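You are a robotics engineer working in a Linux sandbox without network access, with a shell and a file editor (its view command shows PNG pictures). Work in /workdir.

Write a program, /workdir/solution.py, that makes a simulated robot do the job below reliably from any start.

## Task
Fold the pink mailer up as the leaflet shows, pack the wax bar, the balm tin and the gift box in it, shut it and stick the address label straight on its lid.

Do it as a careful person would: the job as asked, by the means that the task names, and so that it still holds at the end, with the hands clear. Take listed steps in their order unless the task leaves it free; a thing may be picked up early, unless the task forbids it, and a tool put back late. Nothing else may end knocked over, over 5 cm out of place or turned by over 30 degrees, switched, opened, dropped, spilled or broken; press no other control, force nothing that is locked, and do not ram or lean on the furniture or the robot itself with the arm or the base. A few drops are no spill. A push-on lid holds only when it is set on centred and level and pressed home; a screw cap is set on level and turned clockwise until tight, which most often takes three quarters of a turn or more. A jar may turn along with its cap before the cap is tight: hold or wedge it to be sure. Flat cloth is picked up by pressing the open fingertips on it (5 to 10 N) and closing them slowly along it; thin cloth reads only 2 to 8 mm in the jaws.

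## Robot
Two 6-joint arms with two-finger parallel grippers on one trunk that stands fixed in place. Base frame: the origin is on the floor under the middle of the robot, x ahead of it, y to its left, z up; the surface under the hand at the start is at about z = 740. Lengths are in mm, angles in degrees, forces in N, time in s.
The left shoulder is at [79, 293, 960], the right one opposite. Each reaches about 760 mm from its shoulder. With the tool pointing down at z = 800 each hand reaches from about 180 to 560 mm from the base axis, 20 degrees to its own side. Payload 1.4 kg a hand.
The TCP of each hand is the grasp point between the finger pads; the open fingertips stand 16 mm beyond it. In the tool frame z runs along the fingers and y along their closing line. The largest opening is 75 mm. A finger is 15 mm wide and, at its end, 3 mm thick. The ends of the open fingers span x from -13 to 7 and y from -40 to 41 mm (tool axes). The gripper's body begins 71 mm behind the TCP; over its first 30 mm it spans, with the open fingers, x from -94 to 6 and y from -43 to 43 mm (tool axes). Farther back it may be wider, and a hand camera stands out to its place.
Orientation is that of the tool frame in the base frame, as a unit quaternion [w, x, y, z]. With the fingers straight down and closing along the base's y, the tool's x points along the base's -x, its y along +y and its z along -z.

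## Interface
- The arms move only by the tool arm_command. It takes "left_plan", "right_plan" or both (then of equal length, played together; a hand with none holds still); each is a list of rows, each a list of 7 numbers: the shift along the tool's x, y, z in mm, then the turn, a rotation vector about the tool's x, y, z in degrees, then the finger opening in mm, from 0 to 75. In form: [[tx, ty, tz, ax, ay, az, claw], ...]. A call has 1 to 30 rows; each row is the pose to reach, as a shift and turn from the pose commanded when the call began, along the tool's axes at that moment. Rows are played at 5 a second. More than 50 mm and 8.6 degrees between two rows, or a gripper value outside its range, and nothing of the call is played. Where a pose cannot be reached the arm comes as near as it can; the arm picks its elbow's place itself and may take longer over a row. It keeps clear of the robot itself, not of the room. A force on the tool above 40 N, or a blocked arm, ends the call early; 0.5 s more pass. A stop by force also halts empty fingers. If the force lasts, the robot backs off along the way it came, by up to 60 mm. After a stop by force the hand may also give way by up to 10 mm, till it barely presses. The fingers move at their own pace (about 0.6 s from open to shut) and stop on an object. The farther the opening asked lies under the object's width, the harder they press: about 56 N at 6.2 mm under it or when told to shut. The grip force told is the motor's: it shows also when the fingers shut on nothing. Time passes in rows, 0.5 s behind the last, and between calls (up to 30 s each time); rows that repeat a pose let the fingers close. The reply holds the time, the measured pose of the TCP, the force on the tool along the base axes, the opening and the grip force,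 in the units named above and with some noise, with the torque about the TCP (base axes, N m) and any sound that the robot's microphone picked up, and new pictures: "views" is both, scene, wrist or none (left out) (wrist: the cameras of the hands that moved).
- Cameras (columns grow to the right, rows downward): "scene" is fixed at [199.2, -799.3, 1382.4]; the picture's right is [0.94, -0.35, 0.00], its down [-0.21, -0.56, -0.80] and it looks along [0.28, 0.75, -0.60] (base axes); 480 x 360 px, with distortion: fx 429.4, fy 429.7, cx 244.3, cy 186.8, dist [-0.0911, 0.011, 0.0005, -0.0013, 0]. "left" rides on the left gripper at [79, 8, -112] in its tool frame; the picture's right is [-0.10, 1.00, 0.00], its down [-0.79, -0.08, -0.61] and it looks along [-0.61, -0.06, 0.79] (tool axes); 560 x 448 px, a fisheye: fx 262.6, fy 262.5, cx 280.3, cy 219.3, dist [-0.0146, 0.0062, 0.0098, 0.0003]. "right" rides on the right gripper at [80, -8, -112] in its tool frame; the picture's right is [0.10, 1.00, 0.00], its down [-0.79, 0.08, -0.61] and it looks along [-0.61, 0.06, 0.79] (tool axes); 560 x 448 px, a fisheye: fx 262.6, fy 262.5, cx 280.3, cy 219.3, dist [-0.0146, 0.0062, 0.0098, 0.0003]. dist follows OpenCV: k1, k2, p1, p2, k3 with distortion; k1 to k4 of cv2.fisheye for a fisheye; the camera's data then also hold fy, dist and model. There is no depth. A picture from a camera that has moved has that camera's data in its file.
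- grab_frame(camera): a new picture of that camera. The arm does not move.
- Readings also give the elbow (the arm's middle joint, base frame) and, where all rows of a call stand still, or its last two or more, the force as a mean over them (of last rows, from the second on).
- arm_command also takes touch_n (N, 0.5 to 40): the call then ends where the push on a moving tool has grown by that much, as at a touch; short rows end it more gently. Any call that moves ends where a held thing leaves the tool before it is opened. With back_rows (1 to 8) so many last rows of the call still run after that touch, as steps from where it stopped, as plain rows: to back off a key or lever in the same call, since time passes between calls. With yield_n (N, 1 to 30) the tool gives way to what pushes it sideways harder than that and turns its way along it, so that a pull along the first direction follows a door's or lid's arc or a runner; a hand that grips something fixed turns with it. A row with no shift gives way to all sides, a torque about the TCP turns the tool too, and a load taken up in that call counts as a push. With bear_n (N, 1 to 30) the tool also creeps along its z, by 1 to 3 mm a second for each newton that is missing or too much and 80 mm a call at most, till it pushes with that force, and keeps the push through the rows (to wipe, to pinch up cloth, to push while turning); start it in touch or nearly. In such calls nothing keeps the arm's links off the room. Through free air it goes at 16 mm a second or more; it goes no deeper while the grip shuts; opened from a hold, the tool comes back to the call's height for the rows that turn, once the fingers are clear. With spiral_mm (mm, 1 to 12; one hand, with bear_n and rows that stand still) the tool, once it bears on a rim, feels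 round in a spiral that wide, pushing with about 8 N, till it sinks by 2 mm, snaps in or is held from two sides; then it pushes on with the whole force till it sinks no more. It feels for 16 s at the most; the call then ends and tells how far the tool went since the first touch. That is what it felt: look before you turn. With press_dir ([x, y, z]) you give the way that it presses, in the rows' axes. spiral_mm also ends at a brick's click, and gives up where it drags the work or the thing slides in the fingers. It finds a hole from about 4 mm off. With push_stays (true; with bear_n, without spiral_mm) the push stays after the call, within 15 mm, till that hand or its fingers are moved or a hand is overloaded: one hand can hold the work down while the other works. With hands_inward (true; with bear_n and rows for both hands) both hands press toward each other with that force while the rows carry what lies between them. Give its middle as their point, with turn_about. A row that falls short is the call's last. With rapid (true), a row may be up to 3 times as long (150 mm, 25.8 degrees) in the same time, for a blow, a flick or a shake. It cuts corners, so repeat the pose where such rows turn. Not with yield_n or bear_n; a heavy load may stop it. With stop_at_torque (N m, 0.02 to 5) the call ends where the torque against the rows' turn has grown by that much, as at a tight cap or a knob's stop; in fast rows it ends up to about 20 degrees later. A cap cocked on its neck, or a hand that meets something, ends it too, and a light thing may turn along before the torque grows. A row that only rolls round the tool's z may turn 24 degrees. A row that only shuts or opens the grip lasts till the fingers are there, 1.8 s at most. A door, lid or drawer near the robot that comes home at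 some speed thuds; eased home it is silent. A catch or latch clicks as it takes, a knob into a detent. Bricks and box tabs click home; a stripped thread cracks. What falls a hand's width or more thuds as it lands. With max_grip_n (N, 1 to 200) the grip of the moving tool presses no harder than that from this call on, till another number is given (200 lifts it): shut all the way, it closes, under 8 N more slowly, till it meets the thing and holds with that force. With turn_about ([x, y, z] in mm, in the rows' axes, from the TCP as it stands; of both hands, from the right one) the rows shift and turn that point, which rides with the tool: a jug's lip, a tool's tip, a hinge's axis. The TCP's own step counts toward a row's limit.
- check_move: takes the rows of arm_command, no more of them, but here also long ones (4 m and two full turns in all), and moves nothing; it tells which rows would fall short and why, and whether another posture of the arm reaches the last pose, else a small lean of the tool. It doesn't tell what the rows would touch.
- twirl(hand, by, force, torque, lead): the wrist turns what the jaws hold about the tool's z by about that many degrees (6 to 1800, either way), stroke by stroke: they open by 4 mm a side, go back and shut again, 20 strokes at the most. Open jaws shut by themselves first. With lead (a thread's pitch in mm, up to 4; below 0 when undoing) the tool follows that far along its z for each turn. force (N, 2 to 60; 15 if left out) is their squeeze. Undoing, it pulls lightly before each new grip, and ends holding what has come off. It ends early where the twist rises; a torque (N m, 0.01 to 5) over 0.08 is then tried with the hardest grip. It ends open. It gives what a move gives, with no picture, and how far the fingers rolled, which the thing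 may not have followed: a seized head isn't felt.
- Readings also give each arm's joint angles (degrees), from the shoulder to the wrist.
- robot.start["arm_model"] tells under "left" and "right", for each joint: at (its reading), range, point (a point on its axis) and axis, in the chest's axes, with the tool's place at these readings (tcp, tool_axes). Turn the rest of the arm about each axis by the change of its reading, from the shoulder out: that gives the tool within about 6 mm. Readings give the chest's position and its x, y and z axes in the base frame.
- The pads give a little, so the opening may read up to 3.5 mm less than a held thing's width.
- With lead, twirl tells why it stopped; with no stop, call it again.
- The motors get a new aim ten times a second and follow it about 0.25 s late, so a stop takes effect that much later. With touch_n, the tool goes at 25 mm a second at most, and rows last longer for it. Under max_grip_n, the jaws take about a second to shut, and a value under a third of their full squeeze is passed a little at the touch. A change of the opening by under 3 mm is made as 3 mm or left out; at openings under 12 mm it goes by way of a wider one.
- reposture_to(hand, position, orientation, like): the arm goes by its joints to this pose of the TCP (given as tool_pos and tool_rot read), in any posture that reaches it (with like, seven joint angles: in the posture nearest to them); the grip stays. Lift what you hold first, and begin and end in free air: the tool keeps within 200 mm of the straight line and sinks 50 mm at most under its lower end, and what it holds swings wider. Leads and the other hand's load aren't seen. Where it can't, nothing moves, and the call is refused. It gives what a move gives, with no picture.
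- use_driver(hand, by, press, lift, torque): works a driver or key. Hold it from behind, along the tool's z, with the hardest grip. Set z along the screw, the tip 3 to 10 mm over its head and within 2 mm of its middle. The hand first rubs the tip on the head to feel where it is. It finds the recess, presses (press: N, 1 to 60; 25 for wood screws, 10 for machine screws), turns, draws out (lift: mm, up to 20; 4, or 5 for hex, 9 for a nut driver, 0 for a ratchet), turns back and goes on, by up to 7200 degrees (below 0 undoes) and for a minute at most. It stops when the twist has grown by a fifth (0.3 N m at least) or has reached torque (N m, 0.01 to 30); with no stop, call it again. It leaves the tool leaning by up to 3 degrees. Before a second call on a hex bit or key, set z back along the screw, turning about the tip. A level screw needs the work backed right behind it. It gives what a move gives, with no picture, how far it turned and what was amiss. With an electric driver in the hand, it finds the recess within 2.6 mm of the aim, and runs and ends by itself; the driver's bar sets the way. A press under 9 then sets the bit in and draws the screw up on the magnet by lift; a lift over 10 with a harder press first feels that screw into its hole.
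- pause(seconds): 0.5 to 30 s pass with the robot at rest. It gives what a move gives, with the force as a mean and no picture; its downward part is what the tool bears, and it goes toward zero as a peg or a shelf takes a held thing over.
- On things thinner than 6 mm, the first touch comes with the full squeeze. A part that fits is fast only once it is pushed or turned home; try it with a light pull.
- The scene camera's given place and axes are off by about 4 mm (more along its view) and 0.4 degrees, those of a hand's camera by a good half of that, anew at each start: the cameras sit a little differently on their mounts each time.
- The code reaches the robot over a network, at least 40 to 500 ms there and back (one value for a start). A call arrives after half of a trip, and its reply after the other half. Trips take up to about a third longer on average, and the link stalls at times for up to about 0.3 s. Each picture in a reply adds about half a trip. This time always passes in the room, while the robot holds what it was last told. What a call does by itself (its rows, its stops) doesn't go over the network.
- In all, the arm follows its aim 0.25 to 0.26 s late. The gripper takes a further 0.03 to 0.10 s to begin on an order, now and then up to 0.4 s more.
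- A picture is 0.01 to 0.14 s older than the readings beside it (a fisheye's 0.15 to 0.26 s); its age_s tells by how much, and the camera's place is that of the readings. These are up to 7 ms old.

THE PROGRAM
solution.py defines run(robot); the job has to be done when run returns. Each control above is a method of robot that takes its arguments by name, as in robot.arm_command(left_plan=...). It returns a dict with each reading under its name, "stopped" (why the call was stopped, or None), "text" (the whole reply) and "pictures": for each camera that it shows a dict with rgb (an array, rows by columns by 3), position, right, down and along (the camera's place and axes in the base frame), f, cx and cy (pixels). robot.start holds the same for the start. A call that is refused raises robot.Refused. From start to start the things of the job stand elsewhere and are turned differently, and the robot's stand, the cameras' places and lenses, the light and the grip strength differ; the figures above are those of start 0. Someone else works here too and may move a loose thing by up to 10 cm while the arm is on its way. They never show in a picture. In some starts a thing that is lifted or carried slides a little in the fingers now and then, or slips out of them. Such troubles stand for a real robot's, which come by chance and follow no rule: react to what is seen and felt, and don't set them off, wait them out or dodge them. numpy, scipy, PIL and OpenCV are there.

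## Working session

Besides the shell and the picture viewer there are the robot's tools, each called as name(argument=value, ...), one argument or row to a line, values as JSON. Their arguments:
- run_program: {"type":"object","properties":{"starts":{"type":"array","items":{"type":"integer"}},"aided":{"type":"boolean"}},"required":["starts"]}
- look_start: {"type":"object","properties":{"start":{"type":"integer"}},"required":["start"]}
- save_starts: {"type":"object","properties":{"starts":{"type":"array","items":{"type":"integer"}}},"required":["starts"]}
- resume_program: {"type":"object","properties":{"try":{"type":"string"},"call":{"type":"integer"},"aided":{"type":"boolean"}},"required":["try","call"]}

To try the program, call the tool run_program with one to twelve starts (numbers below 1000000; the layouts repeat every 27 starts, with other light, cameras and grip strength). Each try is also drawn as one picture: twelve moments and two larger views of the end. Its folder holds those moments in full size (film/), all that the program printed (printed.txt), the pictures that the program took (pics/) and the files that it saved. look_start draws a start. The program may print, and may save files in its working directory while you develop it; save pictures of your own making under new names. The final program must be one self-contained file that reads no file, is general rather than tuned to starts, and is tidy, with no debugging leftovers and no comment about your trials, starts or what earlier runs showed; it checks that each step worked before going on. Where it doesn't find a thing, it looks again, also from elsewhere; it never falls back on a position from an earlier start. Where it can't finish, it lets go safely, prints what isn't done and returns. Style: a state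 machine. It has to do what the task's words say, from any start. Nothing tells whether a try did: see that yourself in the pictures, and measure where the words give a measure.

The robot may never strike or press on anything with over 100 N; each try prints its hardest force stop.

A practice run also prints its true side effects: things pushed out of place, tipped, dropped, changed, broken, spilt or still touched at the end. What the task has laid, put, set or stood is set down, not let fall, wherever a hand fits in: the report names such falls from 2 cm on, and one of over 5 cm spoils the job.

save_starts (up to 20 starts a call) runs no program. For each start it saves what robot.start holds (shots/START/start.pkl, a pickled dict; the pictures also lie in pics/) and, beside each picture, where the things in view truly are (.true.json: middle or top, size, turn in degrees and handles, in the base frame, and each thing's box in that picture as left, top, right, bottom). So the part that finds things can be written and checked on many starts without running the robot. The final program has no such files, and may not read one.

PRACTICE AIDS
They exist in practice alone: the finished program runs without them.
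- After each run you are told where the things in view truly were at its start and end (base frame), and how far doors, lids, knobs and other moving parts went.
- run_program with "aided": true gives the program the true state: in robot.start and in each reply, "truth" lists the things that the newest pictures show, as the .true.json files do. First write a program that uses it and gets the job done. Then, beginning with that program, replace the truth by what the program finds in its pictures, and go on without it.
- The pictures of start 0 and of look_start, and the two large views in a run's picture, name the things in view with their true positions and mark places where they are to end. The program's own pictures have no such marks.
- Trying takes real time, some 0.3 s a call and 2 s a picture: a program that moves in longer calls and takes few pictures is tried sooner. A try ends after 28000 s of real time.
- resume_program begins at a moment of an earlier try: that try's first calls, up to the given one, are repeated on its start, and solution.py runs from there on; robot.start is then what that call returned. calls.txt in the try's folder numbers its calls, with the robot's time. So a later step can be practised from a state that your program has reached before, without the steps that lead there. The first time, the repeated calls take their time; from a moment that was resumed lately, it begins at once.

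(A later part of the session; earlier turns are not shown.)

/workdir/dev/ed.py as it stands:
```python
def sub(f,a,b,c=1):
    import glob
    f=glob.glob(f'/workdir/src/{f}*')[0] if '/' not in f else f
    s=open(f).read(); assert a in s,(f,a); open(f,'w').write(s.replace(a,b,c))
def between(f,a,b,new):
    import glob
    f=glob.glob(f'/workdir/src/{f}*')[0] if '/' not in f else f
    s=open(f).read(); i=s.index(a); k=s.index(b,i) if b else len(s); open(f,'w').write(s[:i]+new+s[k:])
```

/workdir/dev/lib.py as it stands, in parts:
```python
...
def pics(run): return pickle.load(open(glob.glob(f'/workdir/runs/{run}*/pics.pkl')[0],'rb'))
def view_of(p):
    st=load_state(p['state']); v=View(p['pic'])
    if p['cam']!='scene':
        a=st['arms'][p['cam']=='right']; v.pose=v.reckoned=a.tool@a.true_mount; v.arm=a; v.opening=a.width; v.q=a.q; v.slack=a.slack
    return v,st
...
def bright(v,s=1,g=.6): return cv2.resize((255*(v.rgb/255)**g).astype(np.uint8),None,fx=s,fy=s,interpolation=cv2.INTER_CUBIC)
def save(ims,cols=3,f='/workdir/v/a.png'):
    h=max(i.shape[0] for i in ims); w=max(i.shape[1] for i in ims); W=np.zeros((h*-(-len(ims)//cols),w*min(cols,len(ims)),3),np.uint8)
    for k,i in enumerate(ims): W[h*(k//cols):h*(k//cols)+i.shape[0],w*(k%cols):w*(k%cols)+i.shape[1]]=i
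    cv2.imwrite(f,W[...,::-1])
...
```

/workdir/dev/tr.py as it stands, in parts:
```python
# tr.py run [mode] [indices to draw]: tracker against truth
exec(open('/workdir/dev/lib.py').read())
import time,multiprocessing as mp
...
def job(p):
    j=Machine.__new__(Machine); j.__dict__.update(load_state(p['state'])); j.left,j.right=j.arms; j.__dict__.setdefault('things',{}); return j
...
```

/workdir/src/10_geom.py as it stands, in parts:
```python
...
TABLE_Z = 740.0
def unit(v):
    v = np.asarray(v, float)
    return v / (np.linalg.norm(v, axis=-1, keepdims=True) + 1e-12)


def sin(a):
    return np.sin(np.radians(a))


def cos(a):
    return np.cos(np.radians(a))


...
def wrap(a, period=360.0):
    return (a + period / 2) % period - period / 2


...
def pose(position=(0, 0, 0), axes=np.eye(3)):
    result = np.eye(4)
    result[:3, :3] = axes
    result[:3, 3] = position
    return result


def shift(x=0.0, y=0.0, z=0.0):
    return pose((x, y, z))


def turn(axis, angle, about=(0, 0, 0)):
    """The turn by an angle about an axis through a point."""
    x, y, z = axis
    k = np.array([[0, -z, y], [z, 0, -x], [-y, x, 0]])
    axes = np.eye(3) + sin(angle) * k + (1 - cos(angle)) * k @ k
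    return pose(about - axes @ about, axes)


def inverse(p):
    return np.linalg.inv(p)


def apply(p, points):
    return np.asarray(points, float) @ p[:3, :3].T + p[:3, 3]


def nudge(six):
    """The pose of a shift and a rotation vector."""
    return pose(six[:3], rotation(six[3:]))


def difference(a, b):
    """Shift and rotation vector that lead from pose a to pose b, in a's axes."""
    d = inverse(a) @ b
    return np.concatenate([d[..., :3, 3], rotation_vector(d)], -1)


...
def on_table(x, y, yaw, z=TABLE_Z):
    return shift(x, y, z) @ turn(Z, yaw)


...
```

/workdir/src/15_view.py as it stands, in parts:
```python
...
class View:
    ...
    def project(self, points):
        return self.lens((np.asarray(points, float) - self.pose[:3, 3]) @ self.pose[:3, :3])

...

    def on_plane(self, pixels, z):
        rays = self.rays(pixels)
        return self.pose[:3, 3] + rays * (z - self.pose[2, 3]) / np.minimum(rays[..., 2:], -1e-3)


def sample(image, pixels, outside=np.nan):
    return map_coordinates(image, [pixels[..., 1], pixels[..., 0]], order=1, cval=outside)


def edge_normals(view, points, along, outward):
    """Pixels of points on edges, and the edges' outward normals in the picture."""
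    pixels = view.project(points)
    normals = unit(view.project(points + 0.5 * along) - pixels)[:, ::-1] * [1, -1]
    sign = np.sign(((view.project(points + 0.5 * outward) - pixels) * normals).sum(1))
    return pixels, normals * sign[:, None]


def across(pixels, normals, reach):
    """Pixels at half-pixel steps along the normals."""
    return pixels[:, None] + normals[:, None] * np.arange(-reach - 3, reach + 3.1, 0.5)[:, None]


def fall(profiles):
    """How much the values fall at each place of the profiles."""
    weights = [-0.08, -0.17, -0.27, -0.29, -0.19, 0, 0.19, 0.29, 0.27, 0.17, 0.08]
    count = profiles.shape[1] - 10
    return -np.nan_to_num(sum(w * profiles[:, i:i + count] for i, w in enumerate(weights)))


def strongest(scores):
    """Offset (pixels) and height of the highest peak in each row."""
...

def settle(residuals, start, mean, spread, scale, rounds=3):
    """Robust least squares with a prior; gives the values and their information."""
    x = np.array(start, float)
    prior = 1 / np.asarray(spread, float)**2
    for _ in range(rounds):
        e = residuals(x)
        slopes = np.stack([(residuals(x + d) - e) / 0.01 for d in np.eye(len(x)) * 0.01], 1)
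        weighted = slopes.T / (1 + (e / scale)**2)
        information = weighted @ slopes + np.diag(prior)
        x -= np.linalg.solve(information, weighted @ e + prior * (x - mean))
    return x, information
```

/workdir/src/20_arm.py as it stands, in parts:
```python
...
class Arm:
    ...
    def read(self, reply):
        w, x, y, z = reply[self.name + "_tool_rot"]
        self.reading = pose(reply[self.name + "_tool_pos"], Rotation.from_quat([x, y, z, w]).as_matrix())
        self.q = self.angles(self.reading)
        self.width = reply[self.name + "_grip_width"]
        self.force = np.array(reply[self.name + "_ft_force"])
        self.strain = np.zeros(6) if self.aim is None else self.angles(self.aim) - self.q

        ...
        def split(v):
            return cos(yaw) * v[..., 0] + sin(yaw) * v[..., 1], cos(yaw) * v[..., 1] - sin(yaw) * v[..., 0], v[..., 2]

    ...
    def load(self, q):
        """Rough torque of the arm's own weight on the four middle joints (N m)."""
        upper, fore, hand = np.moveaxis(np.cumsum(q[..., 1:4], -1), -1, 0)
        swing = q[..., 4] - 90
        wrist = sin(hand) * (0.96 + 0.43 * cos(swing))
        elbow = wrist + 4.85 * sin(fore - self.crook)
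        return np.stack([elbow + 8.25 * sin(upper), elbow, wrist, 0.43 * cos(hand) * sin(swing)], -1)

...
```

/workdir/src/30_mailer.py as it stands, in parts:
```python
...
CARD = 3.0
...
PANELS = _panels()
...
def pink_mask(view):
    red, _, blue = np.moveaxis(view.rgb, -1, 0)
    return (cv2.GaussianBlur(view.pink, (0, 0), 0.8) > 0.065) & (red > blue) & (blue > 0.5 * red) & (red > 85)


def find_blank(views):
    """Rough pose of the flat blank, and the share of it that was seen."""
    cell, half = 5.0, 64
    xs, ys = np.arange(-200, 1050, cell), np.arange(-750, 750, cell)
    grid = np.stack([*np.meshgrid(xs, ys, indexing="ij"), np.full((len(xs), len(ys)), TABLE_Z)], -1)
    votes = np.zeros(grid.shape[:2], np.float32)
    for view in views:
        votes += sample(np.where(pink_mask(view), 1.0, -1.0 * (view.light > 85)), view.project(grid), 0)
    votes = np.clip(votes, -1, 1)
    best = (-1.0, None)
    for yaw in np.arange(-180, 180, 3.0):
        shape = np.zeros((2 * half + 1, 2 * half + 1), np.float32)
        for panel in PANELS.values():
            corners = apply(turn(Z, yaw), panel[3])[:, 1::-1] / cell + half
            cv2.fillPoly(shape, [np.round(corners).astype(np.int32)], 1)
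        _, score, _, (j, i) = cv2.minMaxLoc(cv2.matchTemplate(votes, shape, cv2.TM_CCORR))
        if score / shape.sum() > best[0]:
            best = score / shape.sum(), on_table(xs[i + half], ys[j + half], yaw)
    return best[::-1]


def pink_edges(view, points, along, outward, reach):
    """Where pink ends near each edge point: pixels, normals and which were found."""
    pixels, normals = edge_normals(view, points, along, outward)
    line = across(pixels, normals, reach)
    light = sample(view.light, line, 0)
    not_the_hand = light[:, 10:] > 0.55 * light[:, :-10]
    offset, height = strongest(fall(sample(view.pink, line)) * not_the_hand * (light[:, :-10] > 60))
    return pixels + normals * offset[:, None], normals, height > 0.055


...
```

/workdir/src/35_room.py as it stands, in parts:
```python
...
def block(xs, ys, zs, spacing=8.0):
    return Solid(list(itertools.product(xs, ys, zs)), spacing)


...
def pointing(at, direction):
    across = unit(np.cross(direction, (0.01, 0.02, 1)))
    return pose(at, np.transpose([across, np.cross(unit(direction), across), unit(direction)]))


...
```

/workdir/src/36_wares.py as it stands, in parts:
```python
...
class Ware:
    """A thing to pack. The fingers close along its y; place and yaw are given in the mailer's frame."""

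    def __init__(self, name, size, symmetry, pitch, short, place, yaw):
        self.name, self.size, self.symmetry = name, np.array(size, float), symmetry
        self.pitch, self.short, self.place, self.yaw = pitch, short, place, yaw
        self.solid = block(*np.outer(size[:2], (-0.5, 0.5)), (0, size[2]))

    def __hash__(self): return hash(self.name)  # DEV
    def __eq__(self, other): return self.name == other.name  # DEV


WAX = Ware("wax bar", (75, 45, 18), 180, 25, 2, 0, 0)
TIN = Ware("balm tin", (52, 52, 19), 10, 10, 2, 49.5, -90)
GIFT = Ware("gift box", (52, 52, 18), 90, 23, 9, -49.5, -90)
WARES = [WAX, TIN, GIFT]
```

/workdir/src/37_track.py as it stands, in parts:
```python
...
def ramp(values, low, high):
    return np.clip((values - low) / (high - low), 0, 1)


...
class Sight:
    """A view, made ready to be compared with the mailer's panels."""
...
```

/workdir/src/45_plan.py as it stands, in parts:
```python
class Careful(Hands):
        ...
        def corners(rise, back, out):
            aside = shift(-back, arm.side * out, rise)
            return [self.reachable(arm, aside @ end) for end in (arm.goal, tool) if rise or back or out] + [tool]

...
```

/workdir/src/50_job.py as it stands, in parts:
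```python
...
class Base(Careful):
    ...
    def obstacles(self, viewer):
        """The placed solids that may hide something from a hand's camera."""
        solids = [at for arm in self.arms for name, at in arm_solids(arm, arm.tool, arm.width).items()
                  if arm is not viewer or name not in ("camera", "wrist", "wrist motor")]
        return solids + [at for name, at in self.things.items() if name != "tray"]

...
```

View /workdir/v/a.png

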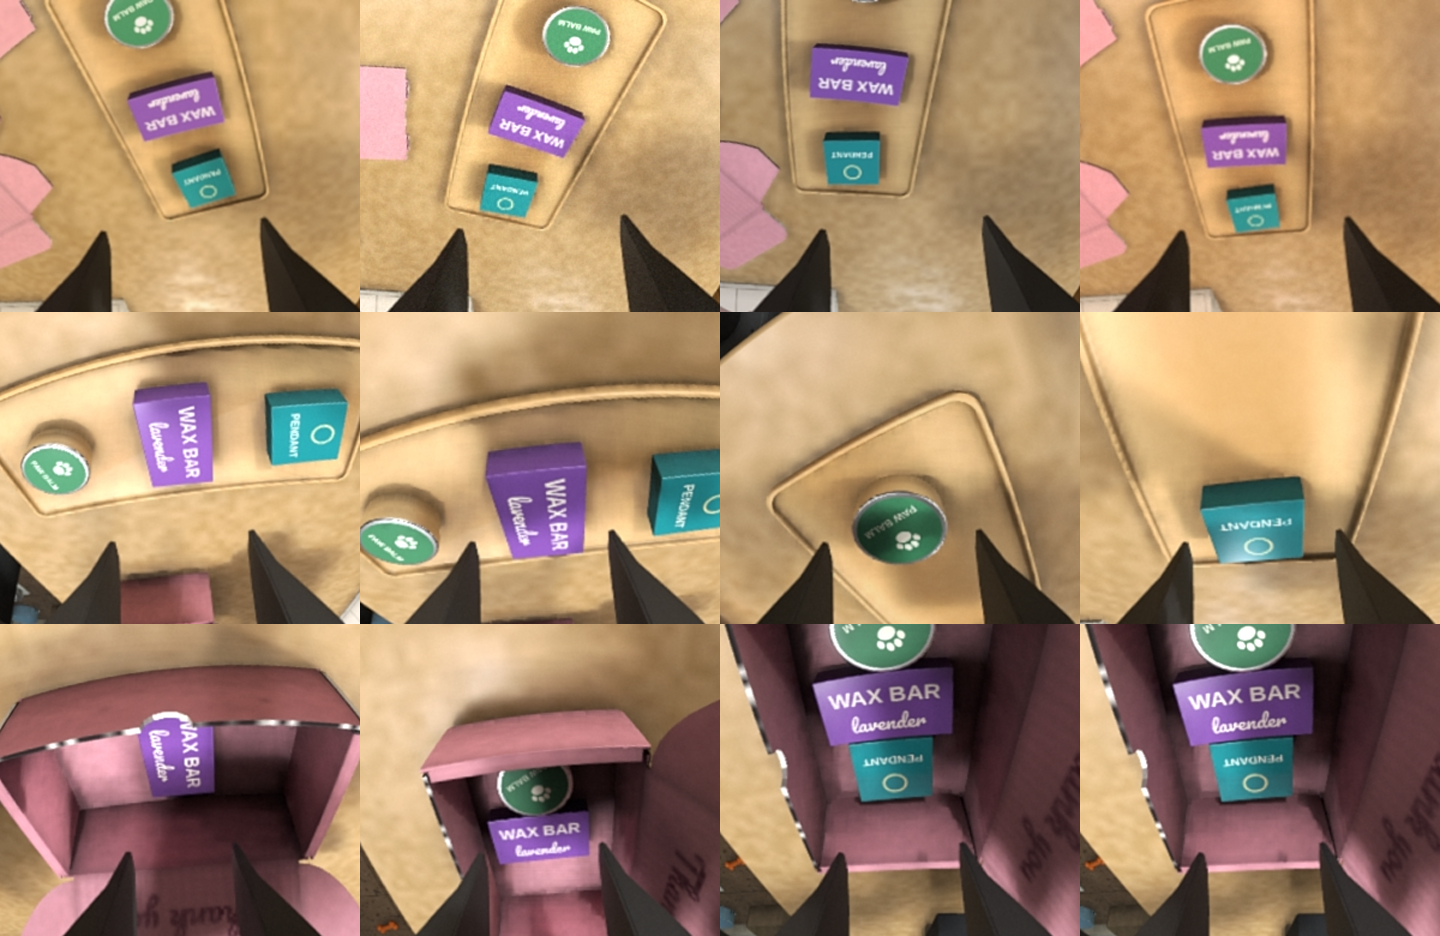

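```bash
cd /workdir && git init -q 2>/dev/null; mv src/36_wares.py src/38_wares.py && cat > src/38_wares.py <<'E'


# ---------------------------------------------------------------- the wares and the label
# A ware's frame lies under its middle. That of the label lies at its middle,
# with x running from its free end into the feeder.

TRAY_Z, FEEDER_Z = TABLE_Z + 4, TABLE_Z + 75
LABEL_HALF = np.array([45.0, 30.0, 0.0])
LABEL_CORNERS = LABEL_HALF * [(1, 1, 0), (1, -1, 0), (-1, -1, 0), (-1, 1, 0)]
LABEL = block((-45, 45), (-30, 30), (-4, 1))
FEEDER = block((-21, 97), (-60, 60), (-75, -1))
TRAY = block((-140, 140), (-65, 65), (0, 9))
CONTENTS = block((-40, 44), (-80, 80), (CARD, 22))


class Ware:
    """A thing to pack. The fingers close along its y; place and yaw are given in the mailer's frame."""

    def __init__(self, name, hues, size, symmetry, pitch, short, place, yaw):
        self.name, self.hues, self.size, self.symmetry = name, hues, np.array(size, float), symmetry
        self.pitch, self.short, self.place, self.yaw = pitch, short, place, yaw
        self.solid = block(*np.outer(size[:2], (-0.5, 0.5)), (0, size[2]))
        self.round = symmetry < 90
        disc = np.array([(24.3 * cos(a), 24.3 * sin(a), size[2]) for a in range(0, 360, 15)])
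        self.coloured = disc if self.round else self.solid.corners

    def colour(self, view):
        """How much each pixel looks like this ware, with its lettering filled in."""
        hue, saturation, value = np.moveaxis(cv2.cvtColor(cv2.GaussianBlur(view.rgb, (0, 0), 0.7), cv2.COLOR_RGB2HSV), -1, 0)
        low, high = self.hues
        return filled(ramp(np.minimum(hue - low, high - hue), -4, 4) * ramp(saturation * value / (value + 20), 0.12, 0.3), 15)


WAX = Ware("wax bar", (245, 308), (75, 45, 18), 180, 25, 2, 0, 0)
TIN = Ware("balm tin", (105, 165), (52, 52, 19), 10, 10, 2, 49.5, -90)
GIFT = Ware("gift box", (163, 210), (52, 52, 18), 90, 23, 9, -49.5, -90)
WARES = [WAX, TIN, GIFT]


def filled(image, size):
    return cv2.morphologyEx(image.astype(np.float32), cv2.MORPH_CLOSE, cv2.getStructuringElement(cv2.MORPH_ELLIPSE, (size, size)))


def paper(view):
    """How much each pixel looks like white paper, with the print filled in."""
    low, high = view.rgb.min(-1), view.rgb.max(-1)
    return filled(ramp(low, 90, 170) * ramp(low / (high + 1), 0.66, 0.86), 7)


def find_ware(sights, ware):
    """Rough pose of a ware, and how well it matches."""
    def top(size):
        return [ware.coloured * size]

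    return find_flat([(sight.view, ware.colour(sight.view) * (sight.free > 1e3)) for sight in sights],
                     [(top(1.6), -0.3), (top(1.25), 0), (top(1), 1)], TRAY_Z + ware.size[2], range(0, ware.symmetry, 10))


def find_feeder(sights):
    """Rough pose of the white label on the dark feeder, and how well it matches."""
    def votes(view):
        dark = (view.light < 125) & (view.rgb[..., 2] > 0.85 * view.rgb[..., 0])
        return np.where(paper(view) > 0.5, 1, -1.0 * dark)

    top = FEEDER.corners[ConvexHull(FEEDER.corners[:, :2]).vertices]
    return find_flat([(sight.view, votes(sight.view) * (sight.free > 1e3)) for sight in sights],
                     [([top], -0.5), ([LABEL_CORNERS], 1)], FEEDER_Z, range(-90, 91, 5))


def fit_outline(sights, colour, corners, at, spread):
    """Fit the outline of a convex thing to where its colour ends; spread tells how far its pose may be off.

    Gives the pose, and the share of the outline that was found.
    """
    fields, six = [colour(sight.view) for sight in sights], np.zeros(6)

    def outline(sight, field, reach):
        view, now = sight.view, at @ nudge(six)
        ahead = apply(inverse(pointing(view.pose[:3, 3], now[:3, 3] - view.pose[:3, 3])) @ now, corners)
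        hull = corners[ConvexHull(ahead[:, :2] / ahead[:, 2:], qhull_options="QJ").vertices]
        rows = [(a + (b - a) * part, unit(b - a)) for a, b in zip(hull, np.roll(hull, 1, 0))
                for part in np.linspace(0, 1, 3 + int(np.linalg.norm(b - a) / 4))[1:-1]]
        local, along = np.moveaxis(rows, 1, 0)
        points = apply(now, local)
        pixels, normals = edge_normals(view, points, along @ now[:3, :3].T, unit(points - apply(now, corners.mean(0))))
        offset, clarity = strongest(fall(sample(field, across(pixels, normals, reach))))
        free = np.linalg.norm(points - view.pose[:3, 3], axis=1) < sample(sight.free, pixels, 0)
        return view, local, pixels + normals * offset[:, None], normals * (free & (clarity > 0.35))[:, None]

    def misses(six):
        return np.hstack([((view.project(apply(at @ nudge(six), local)) - pixels) * normals).sum(1)
                          for view, local, pixels, normals in found])

    for reach in (24, 12, 6, 3):
        found = [outline(sight, field, reach) for sight, field in zip(sights, fields)]
        six = settle(lambda six: misses(six) / 2, six, 0, np.add(spread, 0.01), reach / 8)[0]
    seen = np.hstack([normals.any(1) for *_, normals in found])
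    return at @ nudge(six), np.mean(seen & (np.abs(misses(six)) < 2.5))
E
python3 - <<'E'
import sys; sys.path.insert(0,'/workdir/dev')
from ed import *
between('30',"def find_blank(","def pink_edges(",'''def find_blank(views):
    """Rough pose of the flat blank, and the share of it that was seen."""
    return find_flat([(view, np.where(pink_mask(view), 1.0, -1.0 * (view.light > 85))) for view in views],
                     [([panel[3] for panel in PANELS.values()], 1)], TABLE_Z, range(-180, 180, 3))


''')
between('15',"    def on_plane(","def sample(","\n")
sub('15',"def settle(",'''def find_flat(votes, layers, z, yaws, cell=4.0):
    """Where a flat pattern matches the votes of some pictures best, and how well.

    votes holds pairs of a view and an image; layers holds pairs of outlines and their value.
    """
    half = int(max(np.linalg.norm(np.vstack(outlines)[:, :2], axis=1).max() for outlines, _ in layers) / cell) + 1
    xs, ys = [np.arange(low - half * cell, high + half * cell, cell) for low, high in ((170, 760), (-620, 620))]
    grid = np.stack([*np.meshgrid(xs, ys, indexing="ij"), np.full((len(xs), len(ys)), z)], -1)
    plan = np.clip(sum(sample(image, view.project(grid), 0) for view, image in votes), -1, 1).astype(np.float32)
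    matches = []
    for yaw in yaws:
        shape = np.zeros((2 * half + 1, 2 * half + 1), np.float32)
        for outlines, value in layers:
            for outline in outlines:
                cv2.fillPoly(shape, [np.round(apply(turn(Z, yaw), outline)[:, 1::-1] / cell + half).astype(np.int32)], value)
        _, score, _, (j, i) = cv2.minMaxLoc(cv2.matchTemplate(plan, shape, cv2.TM_CCORR))
        matches.append((on_table(xs[i + half], ys[j + half], yaw, z), score / shape[shape > 0].sum()))
    return max(matches, key=lambda match: match[1])


def settle(''')
E
cat > dev/tw.py <<'E'
exec(open('/workdir/dev/tr.py').read().split("if __name__")[0])
def sight(p):
    j=job(p); j.things={}; v=view_of(p)[0]; v.arm=j.arms[p['cam']=='right']; v.arm.held={}; return Sight(v,j.obstacles(v.arm)),j
def err(j,T,n,at,sym,add=0):
    t=T[n]; e=difference(j.gauge@on_table(*t['centre'][:2],t['yaw']+add,t['foot_top_z'][0]),at); return np.r_[e[:3],wrap(e[5],sym)*(sym>10)]
for r,ii in [(f'053_start{s}',[18]) for s in(0,5,8,17)]+[('041',[2,3,11,19])]:
    P=pics(r)
    for i in ii:
        s,j=sight(P[i]); o=f'{r} {i}'
        for w in WARES:
            at,m=find_ware([s],w)
            if m>.2: at,sh=fit_outline([s],w.colour,w.coloured,at@shift(z=-w.size[2]),(20,20,1,0,0,15*(not w.round))); o+=f' | {m:.2f} {sh:.2f} {err(j,P[i]["truth"],w.name,at,w.symmetry)}'
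        print(o)
    if r[:3]=='053':
        s,j=sight(P[19]); at,m=find_feeder([s]); at,sh=fit_outline([s],paper,LABEL_CORNERS,at,(20,20,1,0,0,15)); print('   label',round(m,2),round(sh,2),err(j,P[19]['truth'],'address label',at,360,90), 'false',round(find_feeder([sight(P[18])[0]])[1],2))
H={w.name:[] for w in WARES}; L=[]
for f in glob.glob('/workdir/shots/*/start.pkl'):
    st=pickle.load(open(f,'rb'))
    for c in('left','right'):
        import json
        for g in glob.glob(f[:-9]+f'pics/*{c}.true.json'):
            d=json.load(open(g)); d=d if isinstance(d,list) else [x for x in d.values() if isinstance(x,list) and x and isinstance(x[0],dict)][0]
            for t in d:
                b=[v for k,v in t.items() if 'box' in k]
                if not b: continue
                l,u,r_,b=np.maximum(np.int32(b[0]),0); im=np.float32(st['pictures'][c]['rgb'][u:b,l:r_])
                if im.size<900: continue
                h,s,v=np.moveaxis(cv2.cvtColor(im,cv2.COLOR_RGB2HSV),-1,0); k=(h>90)&(h<320)&(s>.3)&(v>50)
                if t['name'] in H and k.sum()>200: H[t['name']].append(np.median(h[k]))
                if t['name']=='address label': lo=im.min(-1); k=lo>np.percentile(lo,85); L.append((np.median(lo[k]),100*np.median((lo/(im.max(-1)+1))[k])))
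print({k:(len(v),int(min(v)),int(max(v))) for k,v in H.items()}); print(np.sort(np.int32(L),0).T)
E
python3 dev/tw.py
```

```text
053_start0 18 | 0.88 0.67 [ 1.2  5.  -0.3 -0.2] | 0.65 0.56 [-0.4 -1.3 -0.1 -0. ] | 0.93 0.65 [ 1.2  4.6 -0.1 -4.5]
   label 1.63 1.0 [2.8 2.9 1.6 0.4] false 0.8
053_start5 18 | 0.87 0.69 [ 0.9  7.4 -0.3  0.5] | 0.78 0.71 [ 0.7  3.7 -0.3 -0. ] | 0.86 0.73 [ 2.8  6.7 -0.2  2.8]
   label 1.56 1.0 [ 2.6  1.1  1.  -0. ] false 0.87
053_start8 18 | 0.90 0.88 [ 2.5  4.8 -0.3  0.3] | 0.86 0.76 [ 3.3  6.9 -0.2 -0.6]
   label 1.69 0.88 [3.4 1.5 1.5 0.3] false 0.83
053_start17 18 | 0.88 0.67 [ 4.3  9.  -0.3  0.3] | 0.73 0.56 [ 4.3  3.7 -0.2  0. ] | 0.88 0.64 [ 2.   7.4 -0.1  1.2]
   label 1.63 0.99 [0.1 2.4 1.7 0.3] false 0.81
041 2 | 0.97 1.00 [ 5.1  0.3 -0.8  0.2] | 0.77 0.90 [ 6.1 -3.1 -0.4 -0. ] | 0.89 0.98 [ 5.   0.6 -0.8  2.4]
041 3 | 0.97 1.00 [ 5.5  1.3 -1.2  0.4] | 0.78 1.00 [ 6.5 -2.6 -0.7 -0. ] | 0.92 0.92 [ 5.6  2.8 -1.4  1.8]
041 11 | 0.74 0.48 [ 2.2  4.3 -0.6 -0. ] | 0.47 0.24 [-2.3  5.1  0.1  7. ]
041 19 | 0.94 0.95 [ 3.   7.7 -1.3  0.5]
{'wax bar': (17, 271, 292), 'balm tin': (17, 123, 148), 'gift box': (15, 169, 182)}
numpy/_core/fromnumeric.py:3860: RuntimeWarning: Mean of empty slice.
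  return _methods._mean(a, axis=axis, dtype=dtype,
numpy/_core/_methods.py:144: RuntimeWarning: invalid value encountered in divide
  ret = ret.dtype.type(ret / rcount)
Traceback (most recent call last):
  File "/workdir/dev/tw.py", line 31, in <module>
    print({k:(len(v),int(min(v)),int(max(v))) for k,v in H.items()}); print(np.sort(np.int32(L),0).T)
                                                                                    ~~~~~~~~^^^
ValueError: cannot convert float NaN to integer
```

```bash
cd /workdir && sed -i '/^H={/,$d' dev/tw.py && cat > dev/t23.py <<'E'
exec(open('/workdir/dev/tw.py').read().split("for r,ii")[0])
ims=[]
for r,i in [(f'053_start{s}',18) for s in(0,5,8,17)]+[('041',3),('041',11)]:
    s,j=sight(pics(r)[i]); v=s.view; hsv=cv2.cvtColor(cv2.GaussianBlur(v.rgb,(0,0),.7),cv2.COLOR_RGB2HSV); o=r
    for w in WARES:
        at,m=find_ware([s],w)
        if m<.5: continue
        c=at[:3,3]; d=unit(np.r_[(v.pose[:3,3]-c)[:2],0]); h=np.min(w.size[:2]/2/np.abs(d@at[:3,:2]))
        if not w.round: o+=str(np.int32([sample(hsv[...,k],v.project([c+d*h-9*Z]))[0]*f for k,f in enumerate((1,100,1))]))
        else:
            at,sh=fit_outline([s],w.colour,w.coloured,at@shift(z=-19),(20,20,1,0,0,0)); p=v.project(c).astype(int); im=bright(v,3,1); im[...,2]=cv2.resize(w.colour(v)*255,None,fx=3,fy=3)
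            for q in v.project(apply(at,w.coloured)): cv2.circle(im,tuple(np.int32(q*3+1.5)),1,(255,0,0),-1)
            ims.append(im[max(3*p[1]-125,0):3*p[1]+125,max(0,3*p[0]-130):3*p[0]+130])
    print(o)
save(ims,5)
E
python3 dev/t23.py
```

```text
053_start0[18 40 92][67 30 52]
053_start5[267  35  93][52 34 97]
053_start8[191  34  60][156  33  34]
053_start17[333  43  58][ 34  46 108]
041[279  43 108][180  57 104]
041
```

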